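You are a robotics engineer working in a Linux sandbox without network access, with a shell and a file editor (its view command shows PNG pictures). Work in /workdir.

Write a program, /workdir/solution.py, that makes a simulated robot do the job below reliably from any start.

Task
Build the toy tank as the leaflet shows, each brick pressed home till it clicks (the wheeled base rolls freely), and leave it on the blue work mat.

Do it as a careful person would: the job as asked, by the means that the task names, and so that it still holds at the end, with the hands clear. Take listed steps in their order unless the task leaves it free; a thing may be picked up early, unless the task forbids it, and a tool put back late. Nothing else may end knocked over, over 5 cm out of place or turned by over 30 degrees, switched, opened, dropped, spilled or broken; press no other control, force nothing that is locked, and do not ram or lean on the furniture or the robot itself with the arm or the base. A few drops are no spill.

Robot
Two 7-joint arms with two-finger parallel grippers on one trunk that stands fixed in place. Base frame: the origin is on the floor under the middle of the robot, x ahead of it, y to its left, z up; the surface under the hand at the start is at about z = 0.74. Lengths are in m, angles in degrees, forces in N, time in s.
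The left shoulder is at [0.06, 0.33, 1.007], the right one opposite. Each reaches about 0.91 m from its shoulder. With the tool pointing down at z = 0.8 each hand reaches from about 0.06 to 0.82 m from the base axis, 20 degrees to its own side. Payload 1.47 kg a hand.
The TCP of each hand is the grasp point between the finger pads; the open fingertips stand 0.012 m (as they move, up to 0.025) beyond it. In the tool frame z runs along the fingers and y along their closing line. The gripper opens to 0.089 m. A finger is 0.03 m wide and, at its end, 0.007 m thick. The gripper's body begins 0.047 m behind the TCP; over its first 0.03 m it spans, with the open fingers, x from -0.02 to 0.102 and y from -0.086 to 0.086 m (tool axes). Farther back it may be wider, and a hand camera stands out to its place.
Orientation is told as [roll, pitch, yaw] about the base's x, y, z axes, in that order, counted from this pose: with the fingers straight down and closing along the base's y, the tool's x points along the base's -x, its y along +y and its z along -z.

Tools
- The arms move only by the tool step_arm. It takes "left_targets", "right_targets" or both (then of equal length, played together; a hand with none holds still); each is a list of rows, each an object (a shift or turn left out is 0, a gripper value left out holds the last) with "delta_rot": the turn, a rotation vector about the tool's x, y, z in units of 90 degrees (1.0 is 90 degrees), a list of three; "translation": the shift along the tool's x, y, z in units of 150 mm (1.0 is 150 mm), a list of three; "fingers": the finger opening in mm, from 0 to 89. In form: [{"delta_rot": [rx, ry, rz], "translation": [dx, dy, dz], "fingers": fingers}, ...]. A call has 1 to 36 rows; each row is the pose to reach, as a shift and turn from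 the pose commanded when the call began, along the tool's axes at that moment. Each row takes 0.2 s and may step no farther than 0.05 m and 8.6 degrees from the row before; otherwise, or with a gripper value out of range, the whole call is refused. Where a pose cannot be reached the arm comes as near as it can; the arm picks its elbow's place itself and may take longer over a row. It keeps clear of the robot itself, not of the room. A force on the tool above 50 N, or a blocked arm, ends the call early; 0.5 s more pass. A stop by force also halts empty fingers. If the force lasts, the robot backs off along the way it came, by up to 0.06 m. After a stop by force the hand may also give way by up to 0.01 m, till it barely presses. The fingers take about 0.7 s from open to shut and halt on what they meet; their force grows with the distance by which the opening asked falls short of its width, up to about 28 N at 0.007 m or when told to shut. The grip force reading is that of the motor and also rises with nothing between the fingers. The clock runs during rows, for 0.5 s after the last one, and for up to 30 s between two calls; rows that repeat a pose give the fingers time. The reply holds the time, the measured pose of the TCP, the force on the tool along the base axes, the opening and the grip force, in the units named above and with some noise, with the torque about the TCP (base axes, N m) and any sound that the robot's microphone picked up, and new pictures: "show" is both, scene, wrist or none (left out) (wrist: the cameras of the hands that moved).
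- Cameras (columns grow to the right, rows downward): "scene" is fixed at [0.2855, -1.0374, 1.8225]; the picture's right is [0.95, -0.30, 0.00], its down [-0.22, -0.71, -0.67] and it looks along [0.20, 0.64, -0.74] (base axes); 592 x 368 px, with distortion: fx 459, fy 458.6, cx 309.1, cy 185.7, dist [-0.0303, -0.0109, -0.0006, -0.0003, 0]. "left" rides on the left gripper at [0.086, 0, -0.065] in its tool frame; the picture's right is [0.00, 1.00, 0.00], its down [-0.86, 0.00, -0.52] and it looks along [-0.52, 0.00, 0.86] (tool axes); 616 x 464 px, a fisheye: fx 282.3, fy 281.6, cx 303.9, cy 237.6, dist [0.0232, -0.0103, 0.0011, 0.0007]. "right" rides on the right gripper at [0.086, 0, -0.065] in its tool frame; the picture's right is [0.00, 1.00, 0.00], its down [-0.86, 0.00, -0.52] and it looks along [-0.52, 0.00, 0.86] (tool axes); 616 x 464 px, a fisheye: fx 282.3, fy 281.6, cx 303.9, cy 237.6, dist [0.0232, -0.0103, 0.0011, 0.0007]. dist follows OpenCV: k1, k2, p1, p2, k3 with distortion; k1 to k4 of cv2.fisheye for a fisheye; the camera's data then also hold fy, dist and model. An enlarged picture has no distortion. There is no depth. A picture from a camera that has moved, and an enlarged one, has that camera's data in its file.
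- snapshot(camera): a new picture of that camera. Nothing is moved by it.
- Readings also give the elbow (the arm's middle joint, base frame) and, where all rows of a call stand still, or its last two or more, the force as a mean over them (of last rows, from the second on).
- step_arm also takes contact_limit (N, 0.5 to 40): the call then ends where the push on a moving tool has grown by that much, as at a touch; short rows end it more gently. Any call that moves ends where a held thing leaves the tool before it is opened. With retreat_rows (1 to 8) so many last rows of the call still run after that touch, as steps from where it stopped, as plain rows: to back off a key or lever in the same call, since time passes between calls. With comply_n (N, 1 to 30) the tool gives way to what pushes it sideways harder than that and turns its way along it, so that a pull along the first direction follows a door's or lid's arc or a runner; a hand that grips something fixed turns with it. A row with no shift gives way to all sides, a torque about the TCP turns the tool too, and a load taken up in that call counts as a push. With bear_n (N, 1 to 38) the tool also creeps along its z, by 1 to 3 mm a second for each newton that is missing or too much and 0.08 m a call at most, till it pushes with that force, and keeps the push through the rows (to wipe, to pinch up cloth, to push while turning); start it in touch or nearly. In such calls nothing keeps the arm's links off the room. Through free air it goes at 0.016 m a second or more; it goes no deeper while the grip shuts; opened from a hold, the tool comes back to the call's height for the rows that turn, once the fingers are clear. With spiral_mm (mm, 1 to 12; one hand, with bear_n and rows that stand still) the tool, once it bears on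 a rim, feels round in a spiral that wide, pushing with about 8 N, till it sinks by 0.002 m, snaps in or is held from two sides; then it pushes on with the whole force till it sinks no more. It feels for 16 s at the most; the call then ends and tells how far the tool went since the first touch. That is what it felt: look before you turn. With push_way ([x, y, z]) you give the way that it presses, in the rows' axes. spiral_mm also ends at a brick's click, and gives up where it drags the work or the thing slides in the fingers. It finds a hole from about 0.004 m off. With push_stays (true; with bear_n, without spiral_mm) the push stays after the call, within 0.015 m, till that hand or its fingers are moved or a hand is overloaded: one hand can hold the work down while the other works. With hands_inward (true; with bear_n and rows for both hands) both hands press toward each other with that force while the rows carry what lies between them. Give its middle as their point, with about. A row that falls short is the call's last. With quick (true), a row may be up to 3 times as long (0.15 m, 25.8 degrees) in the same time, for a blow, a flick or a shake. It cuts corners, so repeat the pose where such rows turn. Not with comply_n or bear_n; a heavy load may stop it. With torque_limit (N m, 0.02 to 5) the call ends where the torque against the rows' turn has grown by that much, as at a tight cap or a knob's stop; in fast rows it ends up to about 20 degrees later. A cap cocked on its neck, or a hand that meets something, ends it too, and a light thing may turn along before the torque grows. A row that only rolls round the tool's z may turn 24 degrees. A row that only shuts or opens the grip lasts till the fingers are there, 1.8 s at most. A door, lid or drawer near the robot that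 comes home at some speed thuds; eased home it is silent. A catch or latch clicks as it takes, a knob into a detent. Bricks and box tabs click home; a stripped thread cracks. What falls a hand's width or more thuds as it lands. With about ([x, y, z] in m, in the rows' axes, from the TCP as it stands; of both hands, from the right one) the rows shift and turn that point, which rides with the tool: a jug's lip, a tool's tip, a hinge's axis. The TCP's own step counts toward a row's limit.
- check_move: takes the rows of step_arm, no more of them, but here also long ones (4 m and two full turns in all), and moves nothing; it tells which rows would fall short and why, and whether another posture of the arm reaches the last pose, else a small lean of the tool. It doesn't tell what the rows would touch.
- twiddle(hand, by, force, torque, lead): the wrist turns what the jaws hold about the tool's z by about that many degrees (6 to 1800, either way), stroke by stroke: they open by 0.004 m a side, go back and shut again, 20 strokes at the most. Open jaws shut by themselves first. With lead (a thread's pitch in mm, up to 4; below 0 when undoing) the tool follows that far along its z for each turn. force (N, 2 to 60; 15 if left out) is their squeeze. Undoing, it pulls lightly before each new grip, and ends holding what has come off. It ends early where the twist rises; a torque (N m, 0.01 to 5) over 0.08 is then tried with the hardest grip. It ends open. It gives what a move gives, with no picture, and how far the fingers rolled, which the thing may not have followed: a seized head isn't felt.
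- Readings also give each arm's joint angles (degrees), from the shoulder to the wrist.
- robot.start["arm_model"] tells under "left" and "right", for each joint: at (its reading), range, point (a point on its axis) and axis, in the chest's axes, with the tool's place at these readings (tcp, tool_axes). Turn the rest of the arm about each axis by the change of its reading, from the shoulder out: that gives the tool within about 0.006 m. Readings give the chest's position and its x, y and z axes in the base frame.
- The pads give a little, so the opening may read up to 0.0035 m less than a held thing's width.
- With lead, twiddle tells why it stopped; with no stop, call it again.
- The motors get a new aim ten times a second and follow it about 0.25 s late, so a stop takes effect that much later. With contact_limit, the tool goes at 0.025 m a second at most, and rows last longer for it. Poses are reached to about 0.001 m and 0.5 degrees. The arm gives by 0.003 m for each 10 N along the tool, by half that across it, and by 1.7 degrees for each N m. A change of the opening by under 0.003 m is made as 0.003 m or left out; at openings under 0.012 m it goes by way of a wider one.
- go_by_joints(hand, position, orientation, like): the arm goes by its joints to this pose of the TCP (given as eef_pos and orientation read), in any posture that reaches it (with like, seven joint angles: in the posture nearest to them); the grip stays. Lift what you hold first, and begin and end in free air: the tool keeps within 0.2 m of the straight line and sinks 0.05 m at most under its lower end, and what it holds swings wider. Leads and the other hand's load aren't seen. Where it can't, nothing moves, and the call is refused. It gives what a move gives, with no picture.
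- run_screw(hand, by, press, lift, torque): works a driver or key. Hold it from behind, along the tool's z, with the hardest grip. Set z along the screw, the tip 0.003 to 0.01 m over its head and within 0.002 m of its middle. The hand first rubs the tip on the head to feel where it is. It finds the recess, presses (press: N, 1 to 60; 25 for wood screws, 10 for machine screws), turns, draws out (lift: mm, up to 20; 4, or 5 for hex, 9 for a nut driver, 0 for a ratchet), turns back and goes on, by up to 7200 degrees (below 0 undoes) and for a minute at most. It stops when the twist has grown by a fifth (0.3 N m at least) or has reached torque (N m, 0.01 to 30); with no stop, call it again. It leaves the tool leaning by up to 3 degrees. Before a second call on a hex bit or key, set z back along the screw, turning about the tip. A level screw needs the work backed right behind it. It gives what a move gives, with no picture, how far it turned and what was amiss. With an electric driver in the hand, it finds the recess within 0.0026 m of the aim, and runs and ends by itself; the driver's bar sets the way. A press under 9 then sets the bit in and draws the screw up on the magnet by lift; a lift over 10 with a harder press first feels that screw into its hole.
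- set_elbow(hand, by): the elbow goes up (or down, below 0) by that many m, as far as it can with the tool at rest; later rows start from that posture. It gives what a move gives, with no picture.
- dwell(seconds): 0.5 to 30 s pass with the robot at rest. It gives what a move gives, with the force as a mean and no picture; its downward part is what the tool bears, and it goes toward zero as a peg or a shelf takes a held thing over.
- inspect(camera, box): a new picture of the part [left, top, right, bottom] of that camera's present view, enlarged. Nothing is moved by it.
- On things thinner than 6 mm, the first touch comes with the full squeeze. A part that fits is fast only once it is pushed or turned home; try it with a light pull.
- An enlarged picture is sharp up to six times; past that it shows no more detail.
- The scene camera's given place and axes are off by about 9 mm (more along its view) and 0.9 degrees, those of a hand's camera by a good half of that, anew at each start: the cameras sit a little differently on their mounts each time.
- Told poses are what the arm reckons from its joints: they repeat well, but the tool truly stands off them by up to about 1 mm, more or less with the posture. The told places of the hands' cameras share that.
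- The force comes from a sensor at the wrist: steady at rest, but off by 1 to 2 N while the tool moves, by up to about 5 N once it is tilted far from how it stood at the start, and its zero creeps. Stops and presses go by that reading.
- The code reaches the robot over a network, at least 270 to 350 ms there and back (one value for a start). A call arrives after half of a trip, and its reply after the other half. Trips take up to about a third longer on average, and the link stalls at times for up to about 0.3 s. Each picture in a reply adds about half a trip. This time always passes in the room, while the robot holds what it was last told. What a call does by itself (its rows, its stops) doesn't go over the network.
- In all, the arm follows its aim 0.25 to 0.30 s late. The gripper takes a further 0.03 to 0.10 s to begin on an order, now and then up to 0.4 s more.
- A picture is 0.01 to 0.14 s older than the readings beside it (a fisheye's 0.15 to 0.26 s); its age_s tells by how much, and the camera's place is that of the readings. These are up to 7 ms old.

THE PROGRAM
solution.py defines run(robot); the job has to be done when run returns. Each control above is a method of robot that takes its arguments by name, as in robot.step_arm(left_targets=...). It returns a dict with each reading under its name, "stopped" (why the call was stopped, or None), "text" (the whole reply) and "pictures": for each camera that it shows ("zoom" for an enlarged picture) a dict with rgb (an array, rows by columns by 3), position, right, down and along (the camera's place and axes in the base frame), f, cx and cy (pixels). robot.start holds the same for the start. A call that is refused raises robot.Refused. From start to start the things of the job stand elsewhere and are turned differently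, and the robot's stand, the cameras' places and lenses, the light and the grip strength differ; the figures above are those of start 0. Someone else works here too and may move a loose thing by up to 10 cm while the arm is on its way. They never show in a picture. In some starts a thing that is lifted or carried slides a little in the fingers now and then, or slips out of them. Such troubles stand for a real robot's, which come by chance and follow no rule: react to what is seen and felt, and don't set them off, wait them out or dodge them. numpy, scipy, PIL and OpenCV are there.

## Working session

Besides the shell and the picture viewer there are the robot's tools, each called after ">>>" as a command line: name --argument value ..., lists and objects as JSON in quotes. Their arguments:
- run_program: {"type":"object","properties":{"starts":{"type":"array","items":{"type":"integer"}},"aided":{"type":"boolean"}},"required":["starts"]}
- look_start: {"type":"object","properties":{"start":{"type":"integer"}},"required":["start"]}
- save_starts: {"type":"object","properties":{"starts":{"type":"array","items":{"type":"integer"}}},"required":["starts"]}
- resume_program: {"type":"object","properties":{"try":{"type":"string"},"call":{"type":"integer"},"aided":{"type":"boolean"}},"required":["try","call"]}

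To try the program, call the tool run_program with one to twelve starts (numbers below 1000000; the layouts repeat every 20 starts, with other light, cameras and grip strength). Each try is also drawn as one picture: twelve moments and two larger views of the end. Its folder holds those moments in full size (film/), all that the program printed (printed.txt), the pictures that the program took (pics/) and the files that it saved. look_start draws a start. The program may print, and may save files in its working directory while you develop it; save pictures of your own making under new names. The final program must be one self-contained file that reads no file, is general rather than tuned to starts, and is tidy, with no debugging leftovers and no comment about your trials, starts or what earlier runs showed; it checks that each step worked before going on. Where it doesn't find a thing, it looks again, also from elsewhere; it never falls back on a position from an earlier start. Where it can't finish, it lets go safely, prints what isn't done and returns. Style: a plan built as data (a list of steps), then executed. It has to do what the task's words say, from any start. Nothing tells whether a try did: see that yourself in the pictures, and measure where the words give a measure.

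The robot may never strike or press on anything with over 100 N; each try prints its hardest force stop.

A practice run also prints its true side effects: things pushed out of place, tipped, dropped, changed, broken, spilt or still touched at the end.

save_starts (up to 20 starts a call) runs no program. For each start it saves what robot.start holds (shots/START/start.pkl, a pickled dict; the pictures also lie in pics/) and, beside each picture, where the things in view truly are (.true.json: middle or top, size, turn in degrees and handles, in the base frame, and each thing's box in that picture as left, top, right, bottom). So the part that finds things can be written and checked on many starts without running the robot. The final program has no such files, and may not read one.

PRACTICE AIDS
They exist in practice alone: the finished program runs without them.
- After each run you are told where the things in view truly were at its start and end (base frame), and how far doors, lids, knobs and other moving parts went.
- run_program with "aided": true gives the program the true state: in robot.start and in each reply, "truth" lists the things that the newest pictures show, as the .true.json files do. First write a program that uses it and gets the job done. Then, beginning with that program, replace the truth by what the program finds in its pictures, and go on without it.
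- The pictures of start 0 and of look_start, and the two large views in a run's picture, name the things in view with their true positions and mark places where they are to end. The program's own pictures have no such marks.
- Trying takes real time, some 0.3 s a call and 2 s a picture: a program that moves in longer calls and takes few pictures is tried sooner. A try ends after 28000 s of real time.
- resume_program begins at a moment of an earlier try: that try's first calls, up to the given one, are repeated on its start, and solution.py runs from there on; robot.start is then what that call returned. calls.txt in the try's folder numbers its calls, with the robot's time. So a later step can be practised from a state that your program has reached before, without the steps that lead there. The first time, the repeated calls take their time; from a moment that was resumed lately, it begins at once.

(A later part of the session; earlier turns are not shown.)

```bash
cd /workdir; cat src/50_table.py src/60_setup.py
```

```text
# ------------------------------------------------------------------------------------------ table

LEAFLET_WIDTH, LEAFLET_HEIGHT, LEAFLET_LEAN = 420.0, 270.0, 27.0
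SURVEY_HEIGHT, RELIEF_CELL = 260.0, 1.5


class Table:
    """What is known about the table and the things on it."""

    def __init__(self):
        self.height, self.white = 740.0, None
        self.low, self.high = np.full(2, np.inf), np.full(2, -np.inf)
        self.mat, self.mat_half = None, None
        self.leaflet = np.zeros((0, 3))
        self.stock = [BASE] + [step.kind for step in PLAN]
        self.things = []
        self.site = None
        self.strange = np.zeros((0, 3))
        self.dropped = {}

    def lose(self, thing):
        """Forgets a thing that has gone from its place, and keeps clear of where it may be."""
        steps = np.arange(-150, 151, 15)
        self.things.remove(thing)
        self.strange = np.vstack([self.strange, grid(steps, steps).reshape(-1, 3) + (*thing.xy, thing.outline()[:, 2].max())])

    def inside_mat(self, points):
        """How far inside the mat's rim these points are."""
        points = np.asarray(points)[..., :2]
        return (self.mat_half - np.abs((points - self.mat[:2, 3]) @ self.mat[:2, :2])).min(-1)

    def mat_corners(self):
        """A frame at each corner of the mat, on the table, with its x and y along the rim."""
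        signs = (-1, -1), (1, -1), (1, 1), (-1, 1)
        return [self.mat @ frame((*(self.mat_half * sign), -MAT_THICKNESS), 90 * i) for i, sign in enumerate(signs)]

    def ground(self, xy):
        return self.height + MAT_THICKNESS * (self.inside_mat(xy) > 0)

    def stands(self, thing):
        """Whether a thing stands upright, and on nothing but the table or the mat."""
        return tilt_of(thing.pose) < 5 and thing.pose[2, 3] < self.height + MAT_THICKNESS + 2.5

    def stands_level(self, thing):
        """Whether a thing stands all on the mat or all beside it."""
        inside = self.inside_mat(thing.feet())
        return inside.min() > -3 or inside.max() < -1.5

    def relief(self, corner, count):
        """The heights of the table and of the known things, on a square grid that begins at this corner."""
        steps = np.arange(count) * RELIEF_CELL
        heights = self.ground(grid(steps, steps) + (*corner, 0)).astype(np.float32)
        pieces = [apply(thing.pose, piece) for thing in self.things for piece in thing.shape.pieces]
        for piece in sorted(pieces, key=lambda piece: piece[:, 2].max()):
            cells = ((piece[:, :2] - corner) / RELIEF_CELL).round().astype(np.int32)
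            cv2.fillConvexPoly(heights, cv2.convexHull(cells[:, ::-1].copy()), piece[:, 2].max())
        return heights

    def strange_spots(self):
        """The middles of the patches that could not be made out, the biggest first."""
        points, spots = self.strange[:, :2], []
        while len(points):
            crowds = cKDTree(points).query_ball_point(points, 50, return_length=True)
            near = norm(points - points[crowds.argmax()], axis=1) < 70
            spots.append(points[near].mean(0))
            points = points[~near]
        return spots

    def obstacles(self, without=None):
        """Points on all that a hand must keep clear of; the table's two ends count as walls."""
        walls = grid(np.arange(0, 1200, 20), (self.low[1] - 5, self.high[1] + 5)).reshape(-1, 3) + (0, 0, 1500)
        return np.vstack([walls, self.leaflet, self.strange] + [thing.outline() for thing in self.things if thing is not without])

    def note_extent(self, overview):
        if overview.top.any():
            low, high = np.percentile(overview.points[overview.top][:, :2], (0.1, 99.9), axis=0)
            self.low, self.high = np.minimum(self.low, low), np.maximum(self.high, high)

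    def note_mat(self, overview):
        """Tells whether the whole mat is in this overview."""
        points = overview.points[overview.mat][:, :2].astype(np.float32)
        if len(points) * overview.CELL ** 2 < 6000:
            return False
        middle, size, turn = cv2.minAreaRect(points)
        self.mat, self.mat_half = frame((*middle, self.height + MAT_THICKNESS), turn), np.array(size) / 2 + 2
        return bool(overview.seen[cv2.dilate(overview.mat.astype(np.uint8), disc(9)) > 0].all())

    def note_leaflet(self, overview):
        """Finds the leaflet by the long dark line along its foot, behind the mat."""
        light = np.log(overview.colours.mean(2)).astype(np.float32)
        depths, sides = np.arange(95, 330, 1.5), np.arange(-420, 420, 3.0)
        best, foot = 0.45, None
        for turn in np.arange(-30, 30.1, 0.5):
            place = frame(self.mat[:3, 3], turn)
            band = sample(light, overview.cells(apply(place, grid(depths, sides))))
            dark = np.clip((np.minimum(band[:-8], band[8:]) - band[4:-4]) / 0.08, 0, 1)
            merit = cv2.blur(dark, (int(LEAFLET_WIDTH / 3), 1), borderType=cv2.BORDER_CONSTANT) - depths[4:-4, None] / 2000
            row, column = np.unravel_index(merit.argmax(), merit.shape)
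            if merit[row, column] > best:
                best, foot = merit[row, column], place @ frame((depths[row + 4] - 7, sides[column], 0))
        if foot is None:
            return False
        face = grid(np.arange(0, LEAFLET_HEIGHT + 1, 15), np.linspace(-0.53, 0.53, 30) * LEAFLET_WIDTH).reshape(-1, 3)
        self.leaflet = apply(foot, np.c_[face[:, 0] * np.tan(np.radians(LEAFLET_LEAN)), face[:, 1], face[:, 0]])
        dbg_log('leaflet', foot[:2, 3] - self.mat[:2, 3], yaw_of(foot), best)  # DBG
        return True

    def neighbours(self, xy, without=None):
        """The things that may hide a part at this place, as blockers."""
        return [(thing.pose, thing.shape) for thing in self.things if thing is not without and norm(thing.xy - xy) < 170]

    def blobs(self, overview):
        """The patches of an overview that nothing known accounts for, biggest first."""
        known = np.zeros(overview.seen.shape, np.uint8)
        for points in [thing.outline() for thing in self.things] + [self.leaflet]:
            known |= overview.shadow(points)
        rest = overview.covered & (overview.inside > 0) & (cv2.dilate(overview.hull().astype(np.uint8), disc(7)) > 0)
        rest = cv2.morphologyEx((rest & (cv2.dilate(known, disc(7)) == 0)).astype(np.uint8), cv2.MORPH_OPEN, disc(9))
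        _, labels, stats, _ = cv2.connectedComponentsWithStats(rest)
        return [labels == i for i in np.argsort(-stats[:, 4]) if i and stats[i, 4] * overview.CELL ** 2 > 170]

    def forget_doubtful(self, overview):
        """Forgets parts where the table shows bare, and those that something unknown lies right against."""
        self.things = [thing for thing in self.things if sample(
            overview.bare, overview.cells(apply(thing.pose, thing.kind.footprint))[None], cv2.INTER_NEAREST).mean() < 0.45]
        for blob in filter(overview.solid, self.blobs(overview)):
            near = cv2.dilate(blob.astype(np.uint8), disc(11))
            self.things = [thing for thing in self.things
                          if not ((overview.shadow(thing.outline()) & near).any() and overview.shows_whole(thing))]
        if len(self.strange):
            self.strange = self.strange[sample(overview.inside, overview.cells(self.strange)[None])[0] < 5]

    def look_over(self, arm):
        """Takes stock of what the hand's camera shows from here."""
        overview = arm.overview(self.height)
        if overview.white is None:
            return
        self.white = overview.white
        self.note_extent(overview)
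        self.forget_doubtful(overview)
        for blob in self.blobs(overview):
            if overview.inside[blob].max() > 35:
                middle, radius = cv2.minEnclosingCircle(overview.points[blob][:, :2].astype(np.float32))
                self.explain(arm.closeup((*middle, self.height), min(radius + 12, 130)), overview, blob)
        for blob in filter(overview.solid, self.blobs(overview)):
            self.strange = np.vstack([self.strange, overview.points[blob][::7] + (0, 0, DECK_HEIGHT)])
        dbg_overview(overview, self)  # DBG

    def explain(self, view, overview, blob):
        """Notes the parts that make up a blob, one after the other."""
        patches = [blob]
        while patches:
            xy = overview.points[patches[0]][:, :2].mean(0)
            thing = identify(self.stock, view, overview, patches[0], self.ground, self.neighbours(xy))
            dbg_found(view, thing)  # DBG
            if thing and overview.shows_whole(thing) and all(norm(thing.xy - other.xy) > 10 for other in self.things):
                self.things.append(thing)
                patches = [patch for patch in self.blobs(overview) if (patch & np.any(patches, 0)).any()]
            else:
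                patches.pop(0)


# ------------------------------------------------------------------------------------------ robot

CALIBRATION_VIEWS = ((270, 260, 0, 0), (270, 100, 0, 70), (270, 100, 0, -70), (180, 100, 40, 0),
                     (180, 100, -40, 0), (90, 100, 0, 60), (90, 100, 0, -60), (90, 260, 0, 0))


class Worker:
    """The two arms at the table: looking round, and moving loose parts."""

    def __init__(self, robot):
        self.link = Link(robot)
        self.left, self.right = Arm(self.link, 'left'), Arm(self.link, 'right')
        self.table = Table()
        self.out = {self.left, self.right}

    def park(self, arm):
        """Takes a hand to its own side, high and out of the other's way."""
        if arm in self.out:
            y = np.clip(arm.shoulder[1] * 1.65, self.table.low[1] + 180, self.table.high[1] - 180)
            xy = arm.shoulder[0] + 260, y
            goal = frame((*xy, self.table.height + SURVEY_HEIGHT), arm.azimuth(xy) + 180)
            arm.travel(goal, self.table.obstacles(), self.table.height)
            arm.parked = self.link.reply
            self.out.remove(arm)

    def go(self, arm, goal, fingers=None):
        self.park(self.left if arm is self.right else self.right)
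        self.out.add(arm)
        arm.travel(goal, self.table.obstacles(), self.table.height, fingers)

    def hover(self, arm, xy, yaw, height=SURVEY_HEIGHT, pitch=0):
        """Holds the hand high over a place, or as near to it as is easy."""
        hand = frame((xy[0], np.clip(xy[1], self.table.low[1] + 150, self.table.high[1] - 150), self.table.height + height), yaw, pitch)
        while arm.stretch(hand) > arm.upper + arm.fore - 45:
            hand = shifted(hand, 0.03 * (arm.shoulder[:2] - hand[:2, 3]))
        twist = arm.posture(hand)[1]
        hand = frame(hand[:3, 3], yaw + np.clip(twist, 30, 330) - twist, pitch)
        self.go(arm, hand, None if arm.load else WIDEST)

    def get_bearings(self):
        """Finds the table, the mat and the leaflet, and how the cameras sit on the hands."""
        for arm in (self.left, self.right):
            self.link.call('set_elbow', hand=arm.side, by=0.3)
            overview = arm.overview(self.table.height)
            self.table.note_extent(overview)
            self.table.note_mat(overview)
        self.feel_table(self.find_mat())
        self.calibrate(self.right)
        self.find_mat()
        self.calibrate(self.left)

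    def find_mat(self):
        table = self.table
        for dx, dy in ((0, 0), (0, 0), (-40, 40), (30, -40), (-70, -80), (60, 80)):
            x, y = (500, 0) if table.mat is None else table.mat[:2, 3]
            self.hover(self.right, (x - 70 + dx, y + dy), 0, SURVEY_HEIGHT + 60, -12)
            overview = self.right.overview(table.height)
            table.note_extent(overview)
            if table.note_mat(overview) and table.note_leaflet(overview):
                dbg_overview(overview, table)  # DBG
                return overview
        raise Trouble('the mat and the leaflet were not found')

    def feel_table(self, overview):
        """Learns the table's height by touching a bare spot of the mat."""
        arm = self.right
        room = cv2.distanceTransform(overview.mat.astype(np.uint8), cv2.DIST_L2, 5)
        merit = np.minimum(room, 40) - 0.05 * arm.distance(overview.points)
        x, y, _ = overview.points[np.unravel_index(merit.argmax(), merit.shape)]
        self.go(arm, frame((x, y, self.table.height + 70), arm.azimuth((x, y)) - 90), 20)
        arm.touch((70, 4))
        arm.move(raised(arm.aim, 5))
        if not arm.touch((9, 1.2)):
            raise Trouble('the mat was not felt')
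        self.table.height = arm.pose[2, 3] - finger_depth(arm.opening) - MAT_THICKNESS
        arm.move(raised(arm.aim, 50))
        dbg_log('table', self.table.height, self.table.low, self.table.high)  # DBG

    def stations(self, arm):
        """Places and headings from which a hand's camera covers its side of the table."""
        x, y = self.table.mat[:2, 3]
        if arm is self.right:
            return [((x - 20, y + dy), -90) for dy in (10, -240, -470)]
        return [((x - 20, y + dy), 90) for dy in (290, 510)]

    def calibrate(self, arm):
        """Finds how the camera sits on the hand, by looking at a corner of the mat from several sides."""
        table = self.table
        views = []
        for corner in sorted(table.mat_corners(), key=lambda corner: arm.distance(corner[:2, 3]))[:2]:
            xy = apply(corner, (25, 25, 0))[:2]
            for twist, height, ahead, aside in CALIBRATION_VIEWS:
                hand = frame((*xy, table.height + height), arm.azimuth(xy) + twist) @ frame((ahead, aside, 0))
                if arm.reaches(hand) and clearance(hand, WIDEST, table.obstacles()) > 15:
                    self.go(arm, hand, WIDEST)
                    views.append(arm.wide_view())
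            mount, share = fit_mount(views, corner)
            dbg_log('mount', arm.side, len(views), params(inv(CAMERA) @ mount), share)  # DBG
            if share > GOOD_FIT and len(views) >= len(CALIBRATION_VIEWS) - 2:
                arm.mount = mount
                return
        raise Trouble(f'the {arm.side} camera could not be calibrated')

    def survey(self, shift=(0, 0)):
        """Takes stock of the whole table."""
        for arm in (self.left, self.right):
            for xy, yaw in self.stations(arm):
                self.hover(arm, np.add(xy, shift), yaw)
                self.table.look_over(arm)

    def look_from(self, xy, height, turn=0):
        """Holds the nearer hand over a place, and returns it."""
        arm = self.left if xy[1] > self.table.mat[1, 3] + 170 and xy[1] > 0 else self.right
        self.hover(arm, xy, (90 + turn) * (1 if arm is self.left else -1), height)
        return arm

    def look_at(self, xy, height=SURVEY_HEIGHT):
        """Takes stock of one place."""
        self.table.look_over(self.look_from(xy, height))

    def look_at_strange(self):
        """Looks from nearby at what could not be made out."""
        visited = []
        for _ in range(5):
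            for spot in [spot for spot in self.table.strange_spots() if all(norm(spot - old) > 60 for old in visited)][:1]:
                visited.append(spot)
                self.look_at(spot, 190)


def fit_mount(views, corner):
    """The camera's pose on the hand that agrees best with these views of a corner of the mat."""
    rim = MatCorner()
    sights = [(view, rim, (), lambda x, hand=view.hand: (hand @ CAMERA @ nudge(x[:6]), corner @ frame((*x[6:8], 0), x[8])))
              for view in views]
    x, share = adjust(sights, (5, 5, 8, 0.6, 0.6, 0.6, 10, 10, 2), (20, 12, 6, 3, 2, 1.5, 1.5))
    dbg_log('corner', corner[:3, 3], x[6:])  # DBG
    return CAMERA @ nudge(x[:6]), share
```

```bash
cd /workdir; cat src/70_handling.py src/75_strays.py
```

```text
# --------------------------------------------------------------------------------------- handling

LOOK_HEIGHT, CARRY_HEIGHT = 55.0, 30.0
PITCHES = 0, 12, -12, 24, -24, 36
BASE_GRIP_OFFSET, BASE_GRIP_HEIGHT = 24.0, 27.0


@dataclass(frozen=True)
class Grip:
    kind: Kind
    across: str
    offset: float
    tips: float
    turn: int = 0
    pitch: int = 0          # the hand leans about its closing line, to reach farther
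    skew: int = 0           # the fingers come at an angle, and turn the part as they shut

    @property
    def width(self):
        return 2 * self.kind.half[int(self.across == 'y')]

    @property
    def span(self):
        """The opening at which the fingers meet the part."""
        return (self.width + 40 * abs(np.sin(np.radians(self.skew)))) / np.cos(np.radians(self.skew))

    @property
    def awkwardness(self):
        return abs(self.pitch) + 2 * abs(self.skew)

    def hand(self, shut=True):
        """The hand's pose in the part's frame."""
        x, y, yaw = (self.offset, 0, 0) if self.across == 'y' else (0, self.offset, 90)
        corner = FINGER_HALF_WIDTH * abs(np.sin(np.radians(self.pitch)))
        tips = frame((x, y, self.tips + corner), yaw + self.turn + (0 if shut else self.skew), self.pitch)
        return tips @ frame((0, 0, finger_depth(self.width)))


def any_grips(kind):
    """All the grips by which a part can be moved about."""
    if kind is BASE:
        return [Grip(kind, 'y', side * BASE_GRIP_OFFSET, BASE_GRIP_HEIGHT, 0, pitch) for side in (-1, 1) for pitch in (0, 8, -8)]
    grips = []
    for across, width, length in (('x', *kind.half), ('y', *kind.half[::-1])):
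        if width < 35 and (across == 'y' or kind.period < 360):
            offsets = (0, length - 16, 16 - length) if length > 20 else (0, 7, -7)
            skews = (0, 18, -18, 36, -36) if length > width else (0,)
            grips += [Grip(kind, across, offset, 1.2 if kind.height == LEVEL else 5.0, turn, pitch, skew)
                      for offset, turn, pitch, skew in product(offsets, range(0, kind.period, 180), PITCHES, skews)]
    return grips


@dataclass
class Grasp:
    grip: Grip
    pose: np.ndarray        # the part's pose; of a symmetric part, the one that the grip is meant for
    opening: float
    merit: float

    @property
    def hand(self):
        return self.pose @ self.grip.hand(shut=False)


def best_grasp(arm, thing, grips, points):
    """Of the least awkward ways to take a thing, the one that leaves the fingers most room; or None."""
    points = points[norm(points[:, :2] - thing.xy, axis=1) < 330]
    poses = [thing.pose @ frame(yaw=turn) for turn in range(0, 360, thing.kind.period)]
    best = None
    for grip in sorted(grips, key=lambda grip: grip.awkwardness):
        if best and grip.awkwardness > best.grip.awkwardness:
            break
        for pose, hand in zip(poses, poses @ grip.hand(shut=False)):
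            if arm.reaches(hand) and arm.reaches(raised(hand, LOOK_HEIGHT)):
                for slack in (16, 12, 8):
                    gap = clearance(raised(hand, -min(grip.tips, 6)), grip.span + slack, points)
                    merit = min(gap, slack / 2) - abs(arm.posture(hand)[1] - 180) / 150 - abs(grip.offset) / 20
                    if gap > 2 and (best is None or merit > best.merit):
                        best = Grasp(grip, pose, grip.span + slack, merit)
                    if gap > slack / 2:
                        break
    return best


class Mover(Worker):
    """Takes loose parts up and sets them down."""

    def grasp_for(self, arm, thing, grips):
        return best_grasp(arm, thing, grips, self.table.obstacles(thing))

    def look_closely(self, arm, thing, grasp):
        """Makes sure of a part's kind and place from just above it."""
        kind, table = thing.kind, self.table
        view = arm.closeup(raised(thing.pose, kind.height / 2)[:3, 3], norm(kind.half) + 22)
        blockers = table.neighbours(thing.xy, thing)
        pose, share = view.locate(grasp.pose, kind.shape, 5, (-3, 0, 3), blockers=blockers)
        dbg_log('  close look', kind.name, params(inv(grasp.pose) @ pose), share)  # DBG
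        dbg_draw(view, [(pose, kind.shape)], 'pick')  # DBG
        if share < (FAIR_FIT if kind.peg else GOOD_FIT):
            table.things.remove(thing)
            raise Trouble(f'the {kind.name} is not where it was', thing.xy)
        grasp.pose = frame((*pose[:2, 3], table.ground(pose[:2, 3])), yaw_of(grasp.pose if kind.peg else pose))
        thing.pose = grasp.pose

    def pick(self, arm, thing, grasp):
        grip, table = grasp.grip, self.table
        self.go(arm, raised(grasp.hand, LOOK_HEIGHT), grasp.opening)
        self.look_closely(arm, thing, grasp)
        hand = grasp.hand
        arm.move(raised(hand, LOOK_HEIGHT), raised(hand, thing.kind.height - grip.tips + 12))
        drop = arm.aim[2, 3] - hand[2, 3]
        table.things.remove(thing)
        if thing.kind is BASE:
            blocked = arm.touch((drop, 2)) and arm.pose[2, 3] > hand[2, 3] + 1.5
        else:
            spare = grip.tips + (finger_depth(grip.width) - finger_depth(arm.opening)) * hand[2, 2]
            met = arm.touch((drop + spare - 3, 4), (drop + spare + 7, 1.2))
            error = arm.pose[2, 3] + spare - hand[2, 3]
            dbg_log('  table touch', met, error, arm.force)  # DBG
            blocked = not met or abs(error) > 3.2
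            if error > 1 and -60 < table.inside_mat(thing.xy) < 0:
                error -= MAT_THICKNESS
            hand = raised(hand, error)
        if blocked:
            raise Trouble(f'the fingers did not get down beside the {thing.kind.name}', thing.xy)
        arm.move(hand)
        self.take_hold(arm, thing.kind, hand, grip.hand(), grip.width)
        arm.move(raised(hand, CARRY_HEIGHT))

    def take_hold(self, arm, kind, hand, hold, width):
        """Shuts the fingers on a part. The pose that the hand should have is given in the room and in the part's frame."""
        opening = arm.opening
        arm.grip(0)
        dbg_log('  gripped', arm.opening, width, arm.link.reply[arm.side + '_grip_force'], params(inv(hand) @ arm.pose))  # DBG
        if not -4.5 < arm.opening - width < 2:
            arm.grip(opening)
            raise Trouble(f'the {kind.name} was not gripped', hand[:2, 3])
        DBG['gripped'] = arm.link.reply['time'], arm.pose[:3, 3]  # DBG
        arm.load = Thing(kind, shifted(inv(hold), (inv(arm.pose) @ hand)[:3, 3] * (1, 0, 1)))

    def put_down(self, arm, pose):
        """Sets the held part down at this pose. Returns it as it stands."""
        load, width = arm.load, arm.opening
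        hand = pose @ inv(load.pose)
        self.go(arm, raised(hand, CARRY_HEIGHT))
        if not arm.touch((CARRY_HEIGHT - 4, 4), (CARRY_HEIGHT + 5, 1.2)) or arm.pose[2, 3] > hand[2, 3] + 14:
            raise Trouble(f'the {load.kind.name} did not come down on the table', pose[:2, 3])
        stands = arm.pose @ load.pose
        arm.aim = arm.pose
        arm.load = None
        arm.grip(width + 12)
        arm.move(raised(hand, LOOK_HEIGHT))
        return Thing(load.kind, frame((*stands[:2, 3], pose[2, 3]), yaw_of(stands)))

    def free_spot(self, arm, start, load, opening, suits, rest=np.eye(4)):
        """A clear place that suits, at which a hand that holds this load can set it down in its resting pose."""
        table, right, kind = self.table, self.right, load.kind
        if lowest(rest @ inv(load.pose), opening) < -6:
            raise Trouble(f'the {kind.name} cannot be set down as it is held')
        points = np.vstack([table.obstacles(), table.site.outline()])
        nearest, tall = cKDTree(points[:, :2]), cKDTree(points[points[:, 2] > table.height + 150, :2])
        spots = grid(np.arange(table.low[0] + 30, table.mat[0, 3] + 200, 14),
                     np.arange(table.low[1] + 130, table.high[1] - 130, 14)).reshape(-1, 3)
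        spots = spots[(np.minimum(arm.distance(spots), right.distance(spots)) > 230) & (arm.distance(spots) < 700)]
        far = np.maximum(arm.distance(spots), right.distance(spots))
        way = norm(spots[:, :2] - table.site.xy, axis=1) + norm(spots[:, :2] - start[:2, 3], axis=1)
        options = []
        for turn in range(-180, 180, 30):
            yaw = yaw_of(start @ load.pose @ inv(rest)) + turn
            feet = spots[:, None] + apply(frame(yaw=yaw) @ rest, kind.footprint + kind.middle)
            room, inside = nearest.query(feet[..., :2], distance_upper_bound=50)[0].min(1), table.inside_mat(feet)
            fine = (room > 16) & ((inside > 7).all(1) | (inside < -9).all(1)) & (feet[..., 0].min(1) > table.low[0] + 30)
            cost = 0.2 * way + 0.1 * abs(turn) - 5 * np.minimum(room, 50) + np.maximum(far - 620, 0)
            options += [(cost[i], *spots[i, :2], yaw) for i in np.flatnonzero(fine)]
        poses = (frame((x, y, table.ground((x, y))), yaw) @ rest for _, x, y, yaw in sorted(options))
        for pose in islice((pose for pose in poses if arm.reaches(pose @ inv(load.pose))), 3000):
            hand = pose @ inv(load.pose)
            wrist, twist, _ = arm.posture(hand)
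            if (arm.reaches(raised(hand, LOOK_HEIGHT)) and abs(twist - 180) < 155 and tall.query(wrist[:2])[0] > 120
                    and clearance(hand, opening + 12, points) > 6 and suits(pose)):
                return pose
        raise Trouble(f'there is no free place for the {kind.name}')

    def set_aside(self, arm, suits=lambda pose: True):
        self.table.things.append(self.put_down(arm, self.free_spot(arm, arm.aim, arm.load, arm.opening, suits)))

    def shift(self, thing, then):
        """Takes a part to where the right hand can get one of these grips on it; or clears the way to it."""
        def suits(pose):
            points = np.vstack([self.table.obstacles(), self.table.site.outline()])
            later = best_grasp(self.right, Thing(thing.kind, pose), then, points)
            return later and later.merit > 2.5

        grips = any_grips(thing.kind)
        arms = sorted((self.left, self.right), key=lambda arm: arm.distance(thing.xy))
        for arm in arms:
            grasp = self.grasp_for(arm, thing, grips)
            if grasp:
                dbg_log('shift', arm.side, thing.kind.name, thing.xy, grasp.grip.across, grasp.grip.offset, grasp.grip.pitch)  # DBG
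                self.pick(arm, thing, grasp)
                self.set_aside(arm, suits)
                return
        others = [other for other in self.table.things if other is not thing and other.kind.model and norm(other.xy - thing.xy) < 130]
        for other in sorted(others, key=lambda other: norm(other.xy - thing.xy)):
            if any(self.grasp_for(arm, other, any_grips(other.kind)) for arm in arms):
                return self.shift(other, any_grips(other.kind))
        self.table.things.remove(thing)
        raise Trouble(f'the {thing.kind.name} cannot be gripped where it lies', thing.xy)


# ---------------------------------------------------------------------------------- dropped parts

HUNT_RADIUS = 54.0
SLOPES = np.array(sorted(np.linspace(-0.7, 0.7, 29), key=abs), np.float32)
QUARTER_TURNS = [nudge((0, 0, 0, *turn)) for turn in Rotation.create_group('O').as_rotvec(degrees=True)]


def lying_poses(kind):
    """The part on each of its faces, a peg also propped up, at all headings and with its middle at the origin."""
    sides = [frame(pitch=90) @ frame(yaw=spin) for spin in np.arange(0, kind.period, 22.5 if kind.round else 90)]
    sides += [frame(pitch=pitch) for pitch in (30, 60, 120, 150) if kind.peg]
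    step = np.degrees(2.4 / norm([*kind.half, kind.height / 2]))
    for face, period in [(frame(), kind.period), (frame(roll=180), kind.period)] + [(side, 360) for side in sides]:
        for yaw in np.arange(0, period, step):
            yield face @ frame(-kind.middle), frame(yaw=yaw)


def settle(relief, cells, points, heading):
    """How high and how tilted a solid through these points comes to rest, with its middle over each cell."""
    points = points[np.argsort(points[:, 2])]
    feet = points[np.unique((points[:, :2] / 4).round(), axis=0, return_index=True)[1]].astype(np.float32)
    under = cells[:, None] + (apply(heading, feet)[:, :2] / RELIEF_CELL).round().astype(int)
    gaps = relief[under[..., 0], under[..., 1]] - feet[:, 2]
    slopes = np.zeros((len(cells), 2), np.float32)
    uneven = np.flatnonzero(np.ptp(gaps + feet[:, 2], axis=1) > 1)
    longer = np.ptp(feet[:, :2], axis=0).argmax()
    for axis in (longer, 1 - longer, longer):
        level = gaps[uneven] + slopes[uneven, axis, None] * feet[:, axis]
        slopes[uneven, axis] = SLOPES[np.argmin([(level - slope * feet[:, axis]).max(1) for slope in SLOPES], 0)]
        gaps[uneven] = level - slopes[uneven, axis, None] * feet[:, axis]
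    turns = np.c_[np.arctan(slopes[:, 1]), -np.arctan(slopes[:, 0]), np.zeros(len(cells))] @ heading[:3, :3].T
    return gaps.max(1), Rotation.from_rotvec(turns).as_matrix()


def fit_loose(views, thing, blockers, prior, ranges=FIT_RANGES):
    """The pose nearby that fits a part which may lie any way, and the share of its edges that were found."""
    middle, back = thing.pose @ frame(thing.kind.middle), frame(-thing.kind.middle)
    sights = [(view, thing.shape, blockers, lambda x, camera=view.camera: (camera, about(middle, x) @ back)) for view in views]
    x, share = adjust(sights, prior, ranges)
    return Thing(thing.kind, about(middle, x) @ back), share


def stray_guesses(views, table, kind, xy):
    """For each way that a part may lie near a place, where the edges bear that out best; the likeliest first."""
    span = int((HUNT_RADIUS + 75) / RELIEF_CELL)
    relief = table.relief(xy - span * RELIEF_CELL, 2 * span + 1)
    cells = grid(range(-span, span), range(-span, span)).reshape(-1, 3)[:, :2].astype(int)
    cells = cells[norm(cells, axis=1) < HUNT_RADIUS / RELIEF_CELL]
    guesses = []
    for face, heading in lying_poses(kind):
        heights, tilts = settle(relief, cells + span, apply(face, kind.shape.outline()), heading)
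        pose = shifted(heading @ face, (*xy, np.median(heights)))
        origins = np.c_[xy + cells * RELIEF_CELL, heights] + tilts @ (heading @ face)[:3, 3]
        supports = [view.support(pose, kind.shape, origins - pose[:3, 3], tilts=tilts) for view in views]
        scores = sum((score - 0.15) * shown ** 0.5 for score, shown in supports)
        best = scores.argmax()
        pose[:3, :3], pose[:3, 3] = tilts[best] @ pose[:3, :3], origins[best]
        guesses.append((scores[best], Thing(kind, pose)))
    return [guess for _, guess in sorted(guesses, key=lambda guess: -guess[0])]


def find_stray(views, table, kind, xy):
    """A part of this kind that has come to rest any way up, on the table or on known things, near a place; or None."""
    for view in views:
        view.map_edges(view.scale(frame((*xy, table.height + 20))), 0.7)
        for thing in table.things:
            pose, share = view.locate(thing.pose, thing.shape, 8)
            if share > 0.5:
                thing.pose = pose
                view.discount(pose, thing.shape)
    blockers = table.neighbours(xy)
    found, best = None, 0
    for guess in stray_guesses(views, table, kind, xy)[:30]:
        guess, _ = fit_loose(views, guess, blockers, (5, 5, 3, 8, 8, 8), (3, 2, 2, 1.2, 1.2, 0.7))
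        shares = np.array([fit_loose([view], guess, blockers, (0.3, 0.3, 0.1, 0.3, 0.3, 0.3), (0.7, 0.5))[1] for view in views])
        fresh, shown = np.transpose([np.hstack(view.support(guess.pose, kind.shape, np.zeros((1, 3)), blockers)) for view in views])
        merit = (shares - 0.5) @ shown
        dbg_log('    stray merit %.0f' % merit, shares, fresh, shown.round(), apply(guess.pose, kind.middle), guess.pose[2, :3])  # DBG
        if merit > best and shares.min() > FAIR_FIT and shares.max() > GOOD_FIT and fresh.max() > 0.2:
            if any(kind.colour in [*colours_of(view, guess.pose, kind.shape, table.white, blockers), None] for view in views):
                found, best = guess, merit
    for view in views: dbg_draw(view, [(found.pose, kind.shape)] if found else [], 'stray%d' % views.index(view))  # DBG
    return found


@dataclass
class Turning:
    """A way to take a part as it lies, and to set it down with the same or another face up."""
    hold: np.ndarray        # the hand's pose in the part's frame
    width: float
    rest: np.ndarray        # the part's pose when set down at the origin
    last: bool              # whether the part then stands
    merit: float


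def turns_to_upright(kind, up):
    """How many quarter turns in the hand it takes until a part stands, when this axis of it points up."""
    if abs(up[2]) > 0.7:
        return 0 if up[2] > 0 else 3
    return 1 if 2 * kind.half @ np.abs(up[1::-1]) < WIDEST - 20 else 2


def turnings(thing, floor):
    """The ways to bring a part nearer to standing on the table that keep the hand off the floor, the best first."""
    kind, outline, ways = thing.kind, thing.shape.outline(), []
    spin = np.degrees(np.arctan2(thing.pose[2, 1], thing.pose[2, 0]))
    spins = [0] if not kind.round else [spin] if abs(thing.pose[2, 2]) < 0.7 else [0, 30, 60]
    for box in (frame(yaw=spin) @ quarter for spin in spins for quarter in QUARTER_TURNS):
        points = apply(inv(box), outline)
        low, high = points.min(0), points.max(0)
        width = high[1] - low[1]
        if (thing.pose @ box)[2, 2] < 0.7 or width > WIDEST - 20:
            continue
        faces = [points[np.abs(points[:, 1] - y) < 0.3] for y in (low[1], high[1])]
        topples = np.degrees(np.arctan2(high[2] - low[2], high[0] - low[0]))
        for turn in [0, 90] + [90 - lean for lean in (10, 20, 30) if lean + 18 < topples]:
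            rest = frame(pitch=turn) @ inv(box) @ frame(-kind.middle)
            rest = raised(rest, -apply(rest, outline)[:, 2].min())
            left = turns_to_upright(kind, -box[:3, 0] if turn else box[:3, 2])
            if turn and left >= turns_to_upright(kind, box[:3, 2]):
                continue
            for pitch, x, z in product((-27, -20, -10, 0, 10, 20), np.linspace(low[0] - 8, high[0] + 8, 15),
                                       np.arange(max(low[2], high[2] - 24), high[2], 1.5)):
                tips = frame((x, (low[1] + high[1]) / 2, z), pitch=pitch)
                hold = box @ tips @ frame((0, 0, finger_depth(width)))
                bite = min(face[np.abs(face[:, 0]) < FINGER_HALF_WIDTH - 1, 2].max(initial=0)
                           for face in (apply(inv(tips), face) for face in faces))
                if bite > 2.5 and lowest(thing.pose @ hold, width) > floor + 0.7 and lowest(rest @ hold, width) > 0.7:
                    lever = norm(apply(inv(box @ tips), kind.middle) - (0, 0, 4))
                    ease = min(bite, 9) - lever / 10 - -turn % 90 / 10 - (abs(pitch) + abs(pitch + turn)) / 40
                    ways.append(Turning(hold, width, rest, left == 0, ease - 30 * left))
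    return sorted(ways, key=lambda way: -way.merit)


class Finder(Mover):
    """Finds the parts, also those that have been moved or dropped, and gets them into the right hand."""

    def hunt(self, kind, xy, turn):
        """Looks from two sides for a part that may lie any way."""
        table = self.table
        views = [self.look_from(xy, 140, side).closeup((*xy, table.height + 20), HUNT_RADIUS + kind.half.max() + 15)
                 for side in (turn, turn + 120)]
        dbg_hunt(table, kind, xy)  # DBG
        thing = find_stray(views, table, kind, xy)
        dbg_log('  hunt', DBG['n'], kind.name, xy, turn, thing and apply(thing.pose, kind.middle), thing and thing.pose[2, :3])  # DBG
        if thing:
            table.things.append(thing)
            table.strange = table.strange[cKDTree(thing.outline()[:, :2]).query(table.strange[:, :2])[0] > 30]

    def searches(self, kind):
        """Looks for a kind of part in ever more places, and pauses after each look."""
        table = self.table
        yield
        if kind in table.dropped:
            place = table.dropped[kind]
            spots = sorted(table.strange_spots(), key=lambda spot: norm(spot - place))
            for turn, spot in product((0, 60), [spot for spot in spots[:2] if norm(spot - place) < 170] + [place]):
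                yield self.hunt(kind, spot, turn)
        yield self.look_at_strange()
        for shift, turn in ((-40, 60), 0), ((40, -50), 60), ((0, 110), 30):
            table.things = [thing for thing in table.things if not thing.kind.model]
            yield self.survey(shift)
            yield self.look_at_strange()
            tanks = [apply(thing.pose, (x, 0, 0))[:2] for thing in table.things if not thing.kind.model for x in (-45, 45)]
            for spot in table.strange_spots()[:4] + tanks * (kind in table.dropped):
                yield self.hunt(kind, spot, turn)

    def find(self, kind):
        """Accounts for all things of this kind. Returns one that has to be stood up, or else the handiest."""
        table, found = self.table, []
        for _ in self.searches(kind):
            found = [thing for thing in table.things if thing.kind is kind]
            if len(found) == table.stock.count(kind):
                break
        if not found:
            raise Trouble(f'no {kind.name} was found')
        return min(found, key=lambda thing: (table.stands(thing), self.right.distance(thing.xy)))

    def turning_for(self, thing):
        """A hand, a way for it to take a part that does not stand on the table, and where to set that down."""
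        table, kind = self.table, thing.kind
        others = table.obstacles(thing)
        others = others[norm(others[:, :2] - thing.xy, axis=1) < 330]
        points = np.vstack([others, thing.outline()])
        arms, hopeless = sorted((self.left, self.right), key=lambda arm: arm.distance(thing.xy)), set()
        for way, arm in product(turnings(thing, table.ground(thing.outline()).max()), arms):
            hand, lean = thing.pose @ way.hold, (arm, round(tilt_of(way.rest @ way.hold)))
            if (lean not in hopeless and arm.reaches(hand) and arm.reaches(raised(hand, LOOK_HEIGHT))
                    and clearance(hand, way.width, others) > 1
                    and all(clearance(raised(hand, up), way.width + 12, points) > 1 for up in (0, 8, 16, 30))):
                later = turnings(Thing(kind, way.rest), 0)[:1]
                with suppress(Trouble):
                    return arm, way, self.free_spot(
                        arm, hand, Thing(kind, inv(way.hold)), way.width,
                        lambda pose: way.last or all(self.right.reaches(pose @ then.hold) for then in later), way.rest)
                hopeless.add(lean)
        table.things.remove(thing)
        raise Trouble(f'the {kind.name} cannot be gripped as it lies', thing.xy)

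    def stand_up(self, thing):
        """Takes a part from where it fell, and sets it on a free spot: upright, or a quarter turn nearer to that."""
        table, kind = self.table, thing.kind
        arm, way, spot = self.turning_for(thing)
        dbg_log('stand up', arm.side, kind.name, way.width, way.merit, 'pick', params(thing.pose @ way.hold), 'put', params(way.rest @ way.hold), 'up', way.rest[2, :3], 'at', spot[:2, 3])  # DBG
        self.go(arm, raised(thing.pose @ way.hold, LOOK_HEIGHT), way.width + 12)
        table.things.remove(thing)
        table.dropped[kind] = thing.xy
        view = arm.closeup(apply(thing.pose, kind.middle), norm(kind.half) + 22)
        blockers = table.neighbours(thing.xy)
        steps = np.arange(-5, 5.1)
        start = view.search([thing.pose], kind.shape, grid(steps, steps).reshape(-1, 3), blockers)
        seen, share = fit_loose([view], Thing(kind, start), blockers, (5, 5, 0.8, 3, 3, 3))
        pose = seen.pose
        dbg_log('  close look', params(inv(thing.pose) @ pose), share)  # DBG
        dbg_draw(view, [(pose, kind.shape)], 'pick')  # DBG
        if share < FAIR_FIT:
            raise Trouble(f'the {kind.name} is not where it was', thing.xy)
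        hand = shifted(thing.pose @ way.hold, apply(pose, kind.middle) - apply(thing.pose, kind.middle))
        arm.move(raised(hand, LOOK_HEIGHT), raised(hand, 30))
        if arm.touch((22, 3), (30, 1.2)):
            if arm.pose[2, 3] > hand[2, 3] + 3:
                raise Trouble(f'the fingers did not get down beside the {kind.name}', thing.xy)
            arm.move(raised(arm.aim, 0.7))
        self.take_hold(arm, kind, hand, way.hold, way.width)
        arm.move(raised(hand, CARRY_HEIGHT))
        self.put_down(arm, spot)
        table.strange = np.vstack([table.strange, Thing(kind, spot).outline()[::10]])
        table.dropped[kind] = apply(spot, kind.middle)[:2]
        self.look_at(table.dropped[kind], 190)

    def standing(self, kind):
        """The handiest thing of this kind, once all of them stand on the table."""
        for _ in range(6):
            thing = self.find(kind)
            if self.table.stands(thing):
                self.table.dropped.pop(kind, None)
                return thing
            self.stand_up(thing)
        raise Trouble(f'the {kind.name} could not be stood up')

    def fetch(self, grips):
        """Gets a part into the right hand by one of these grips."""
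        table, kind = self.table, grips[0].kind
        for _ in range(5):
            thing = self.standing(kind)
            grasp = self.grasp_for(self.right, thing, grips)
            if grasp and (kind is BASE or table.stands_level(thing)):
                dbg_log('fetch', kind.name, thing.xy, grasp.grip.turn, grasp.opening, grasp.merit)  # DBG
                self.pick(self.right, thing, grasp)
                return
            self.shift(thing, grips)
        raise Trouble(f'the {kind.name} could not be fetched')
```

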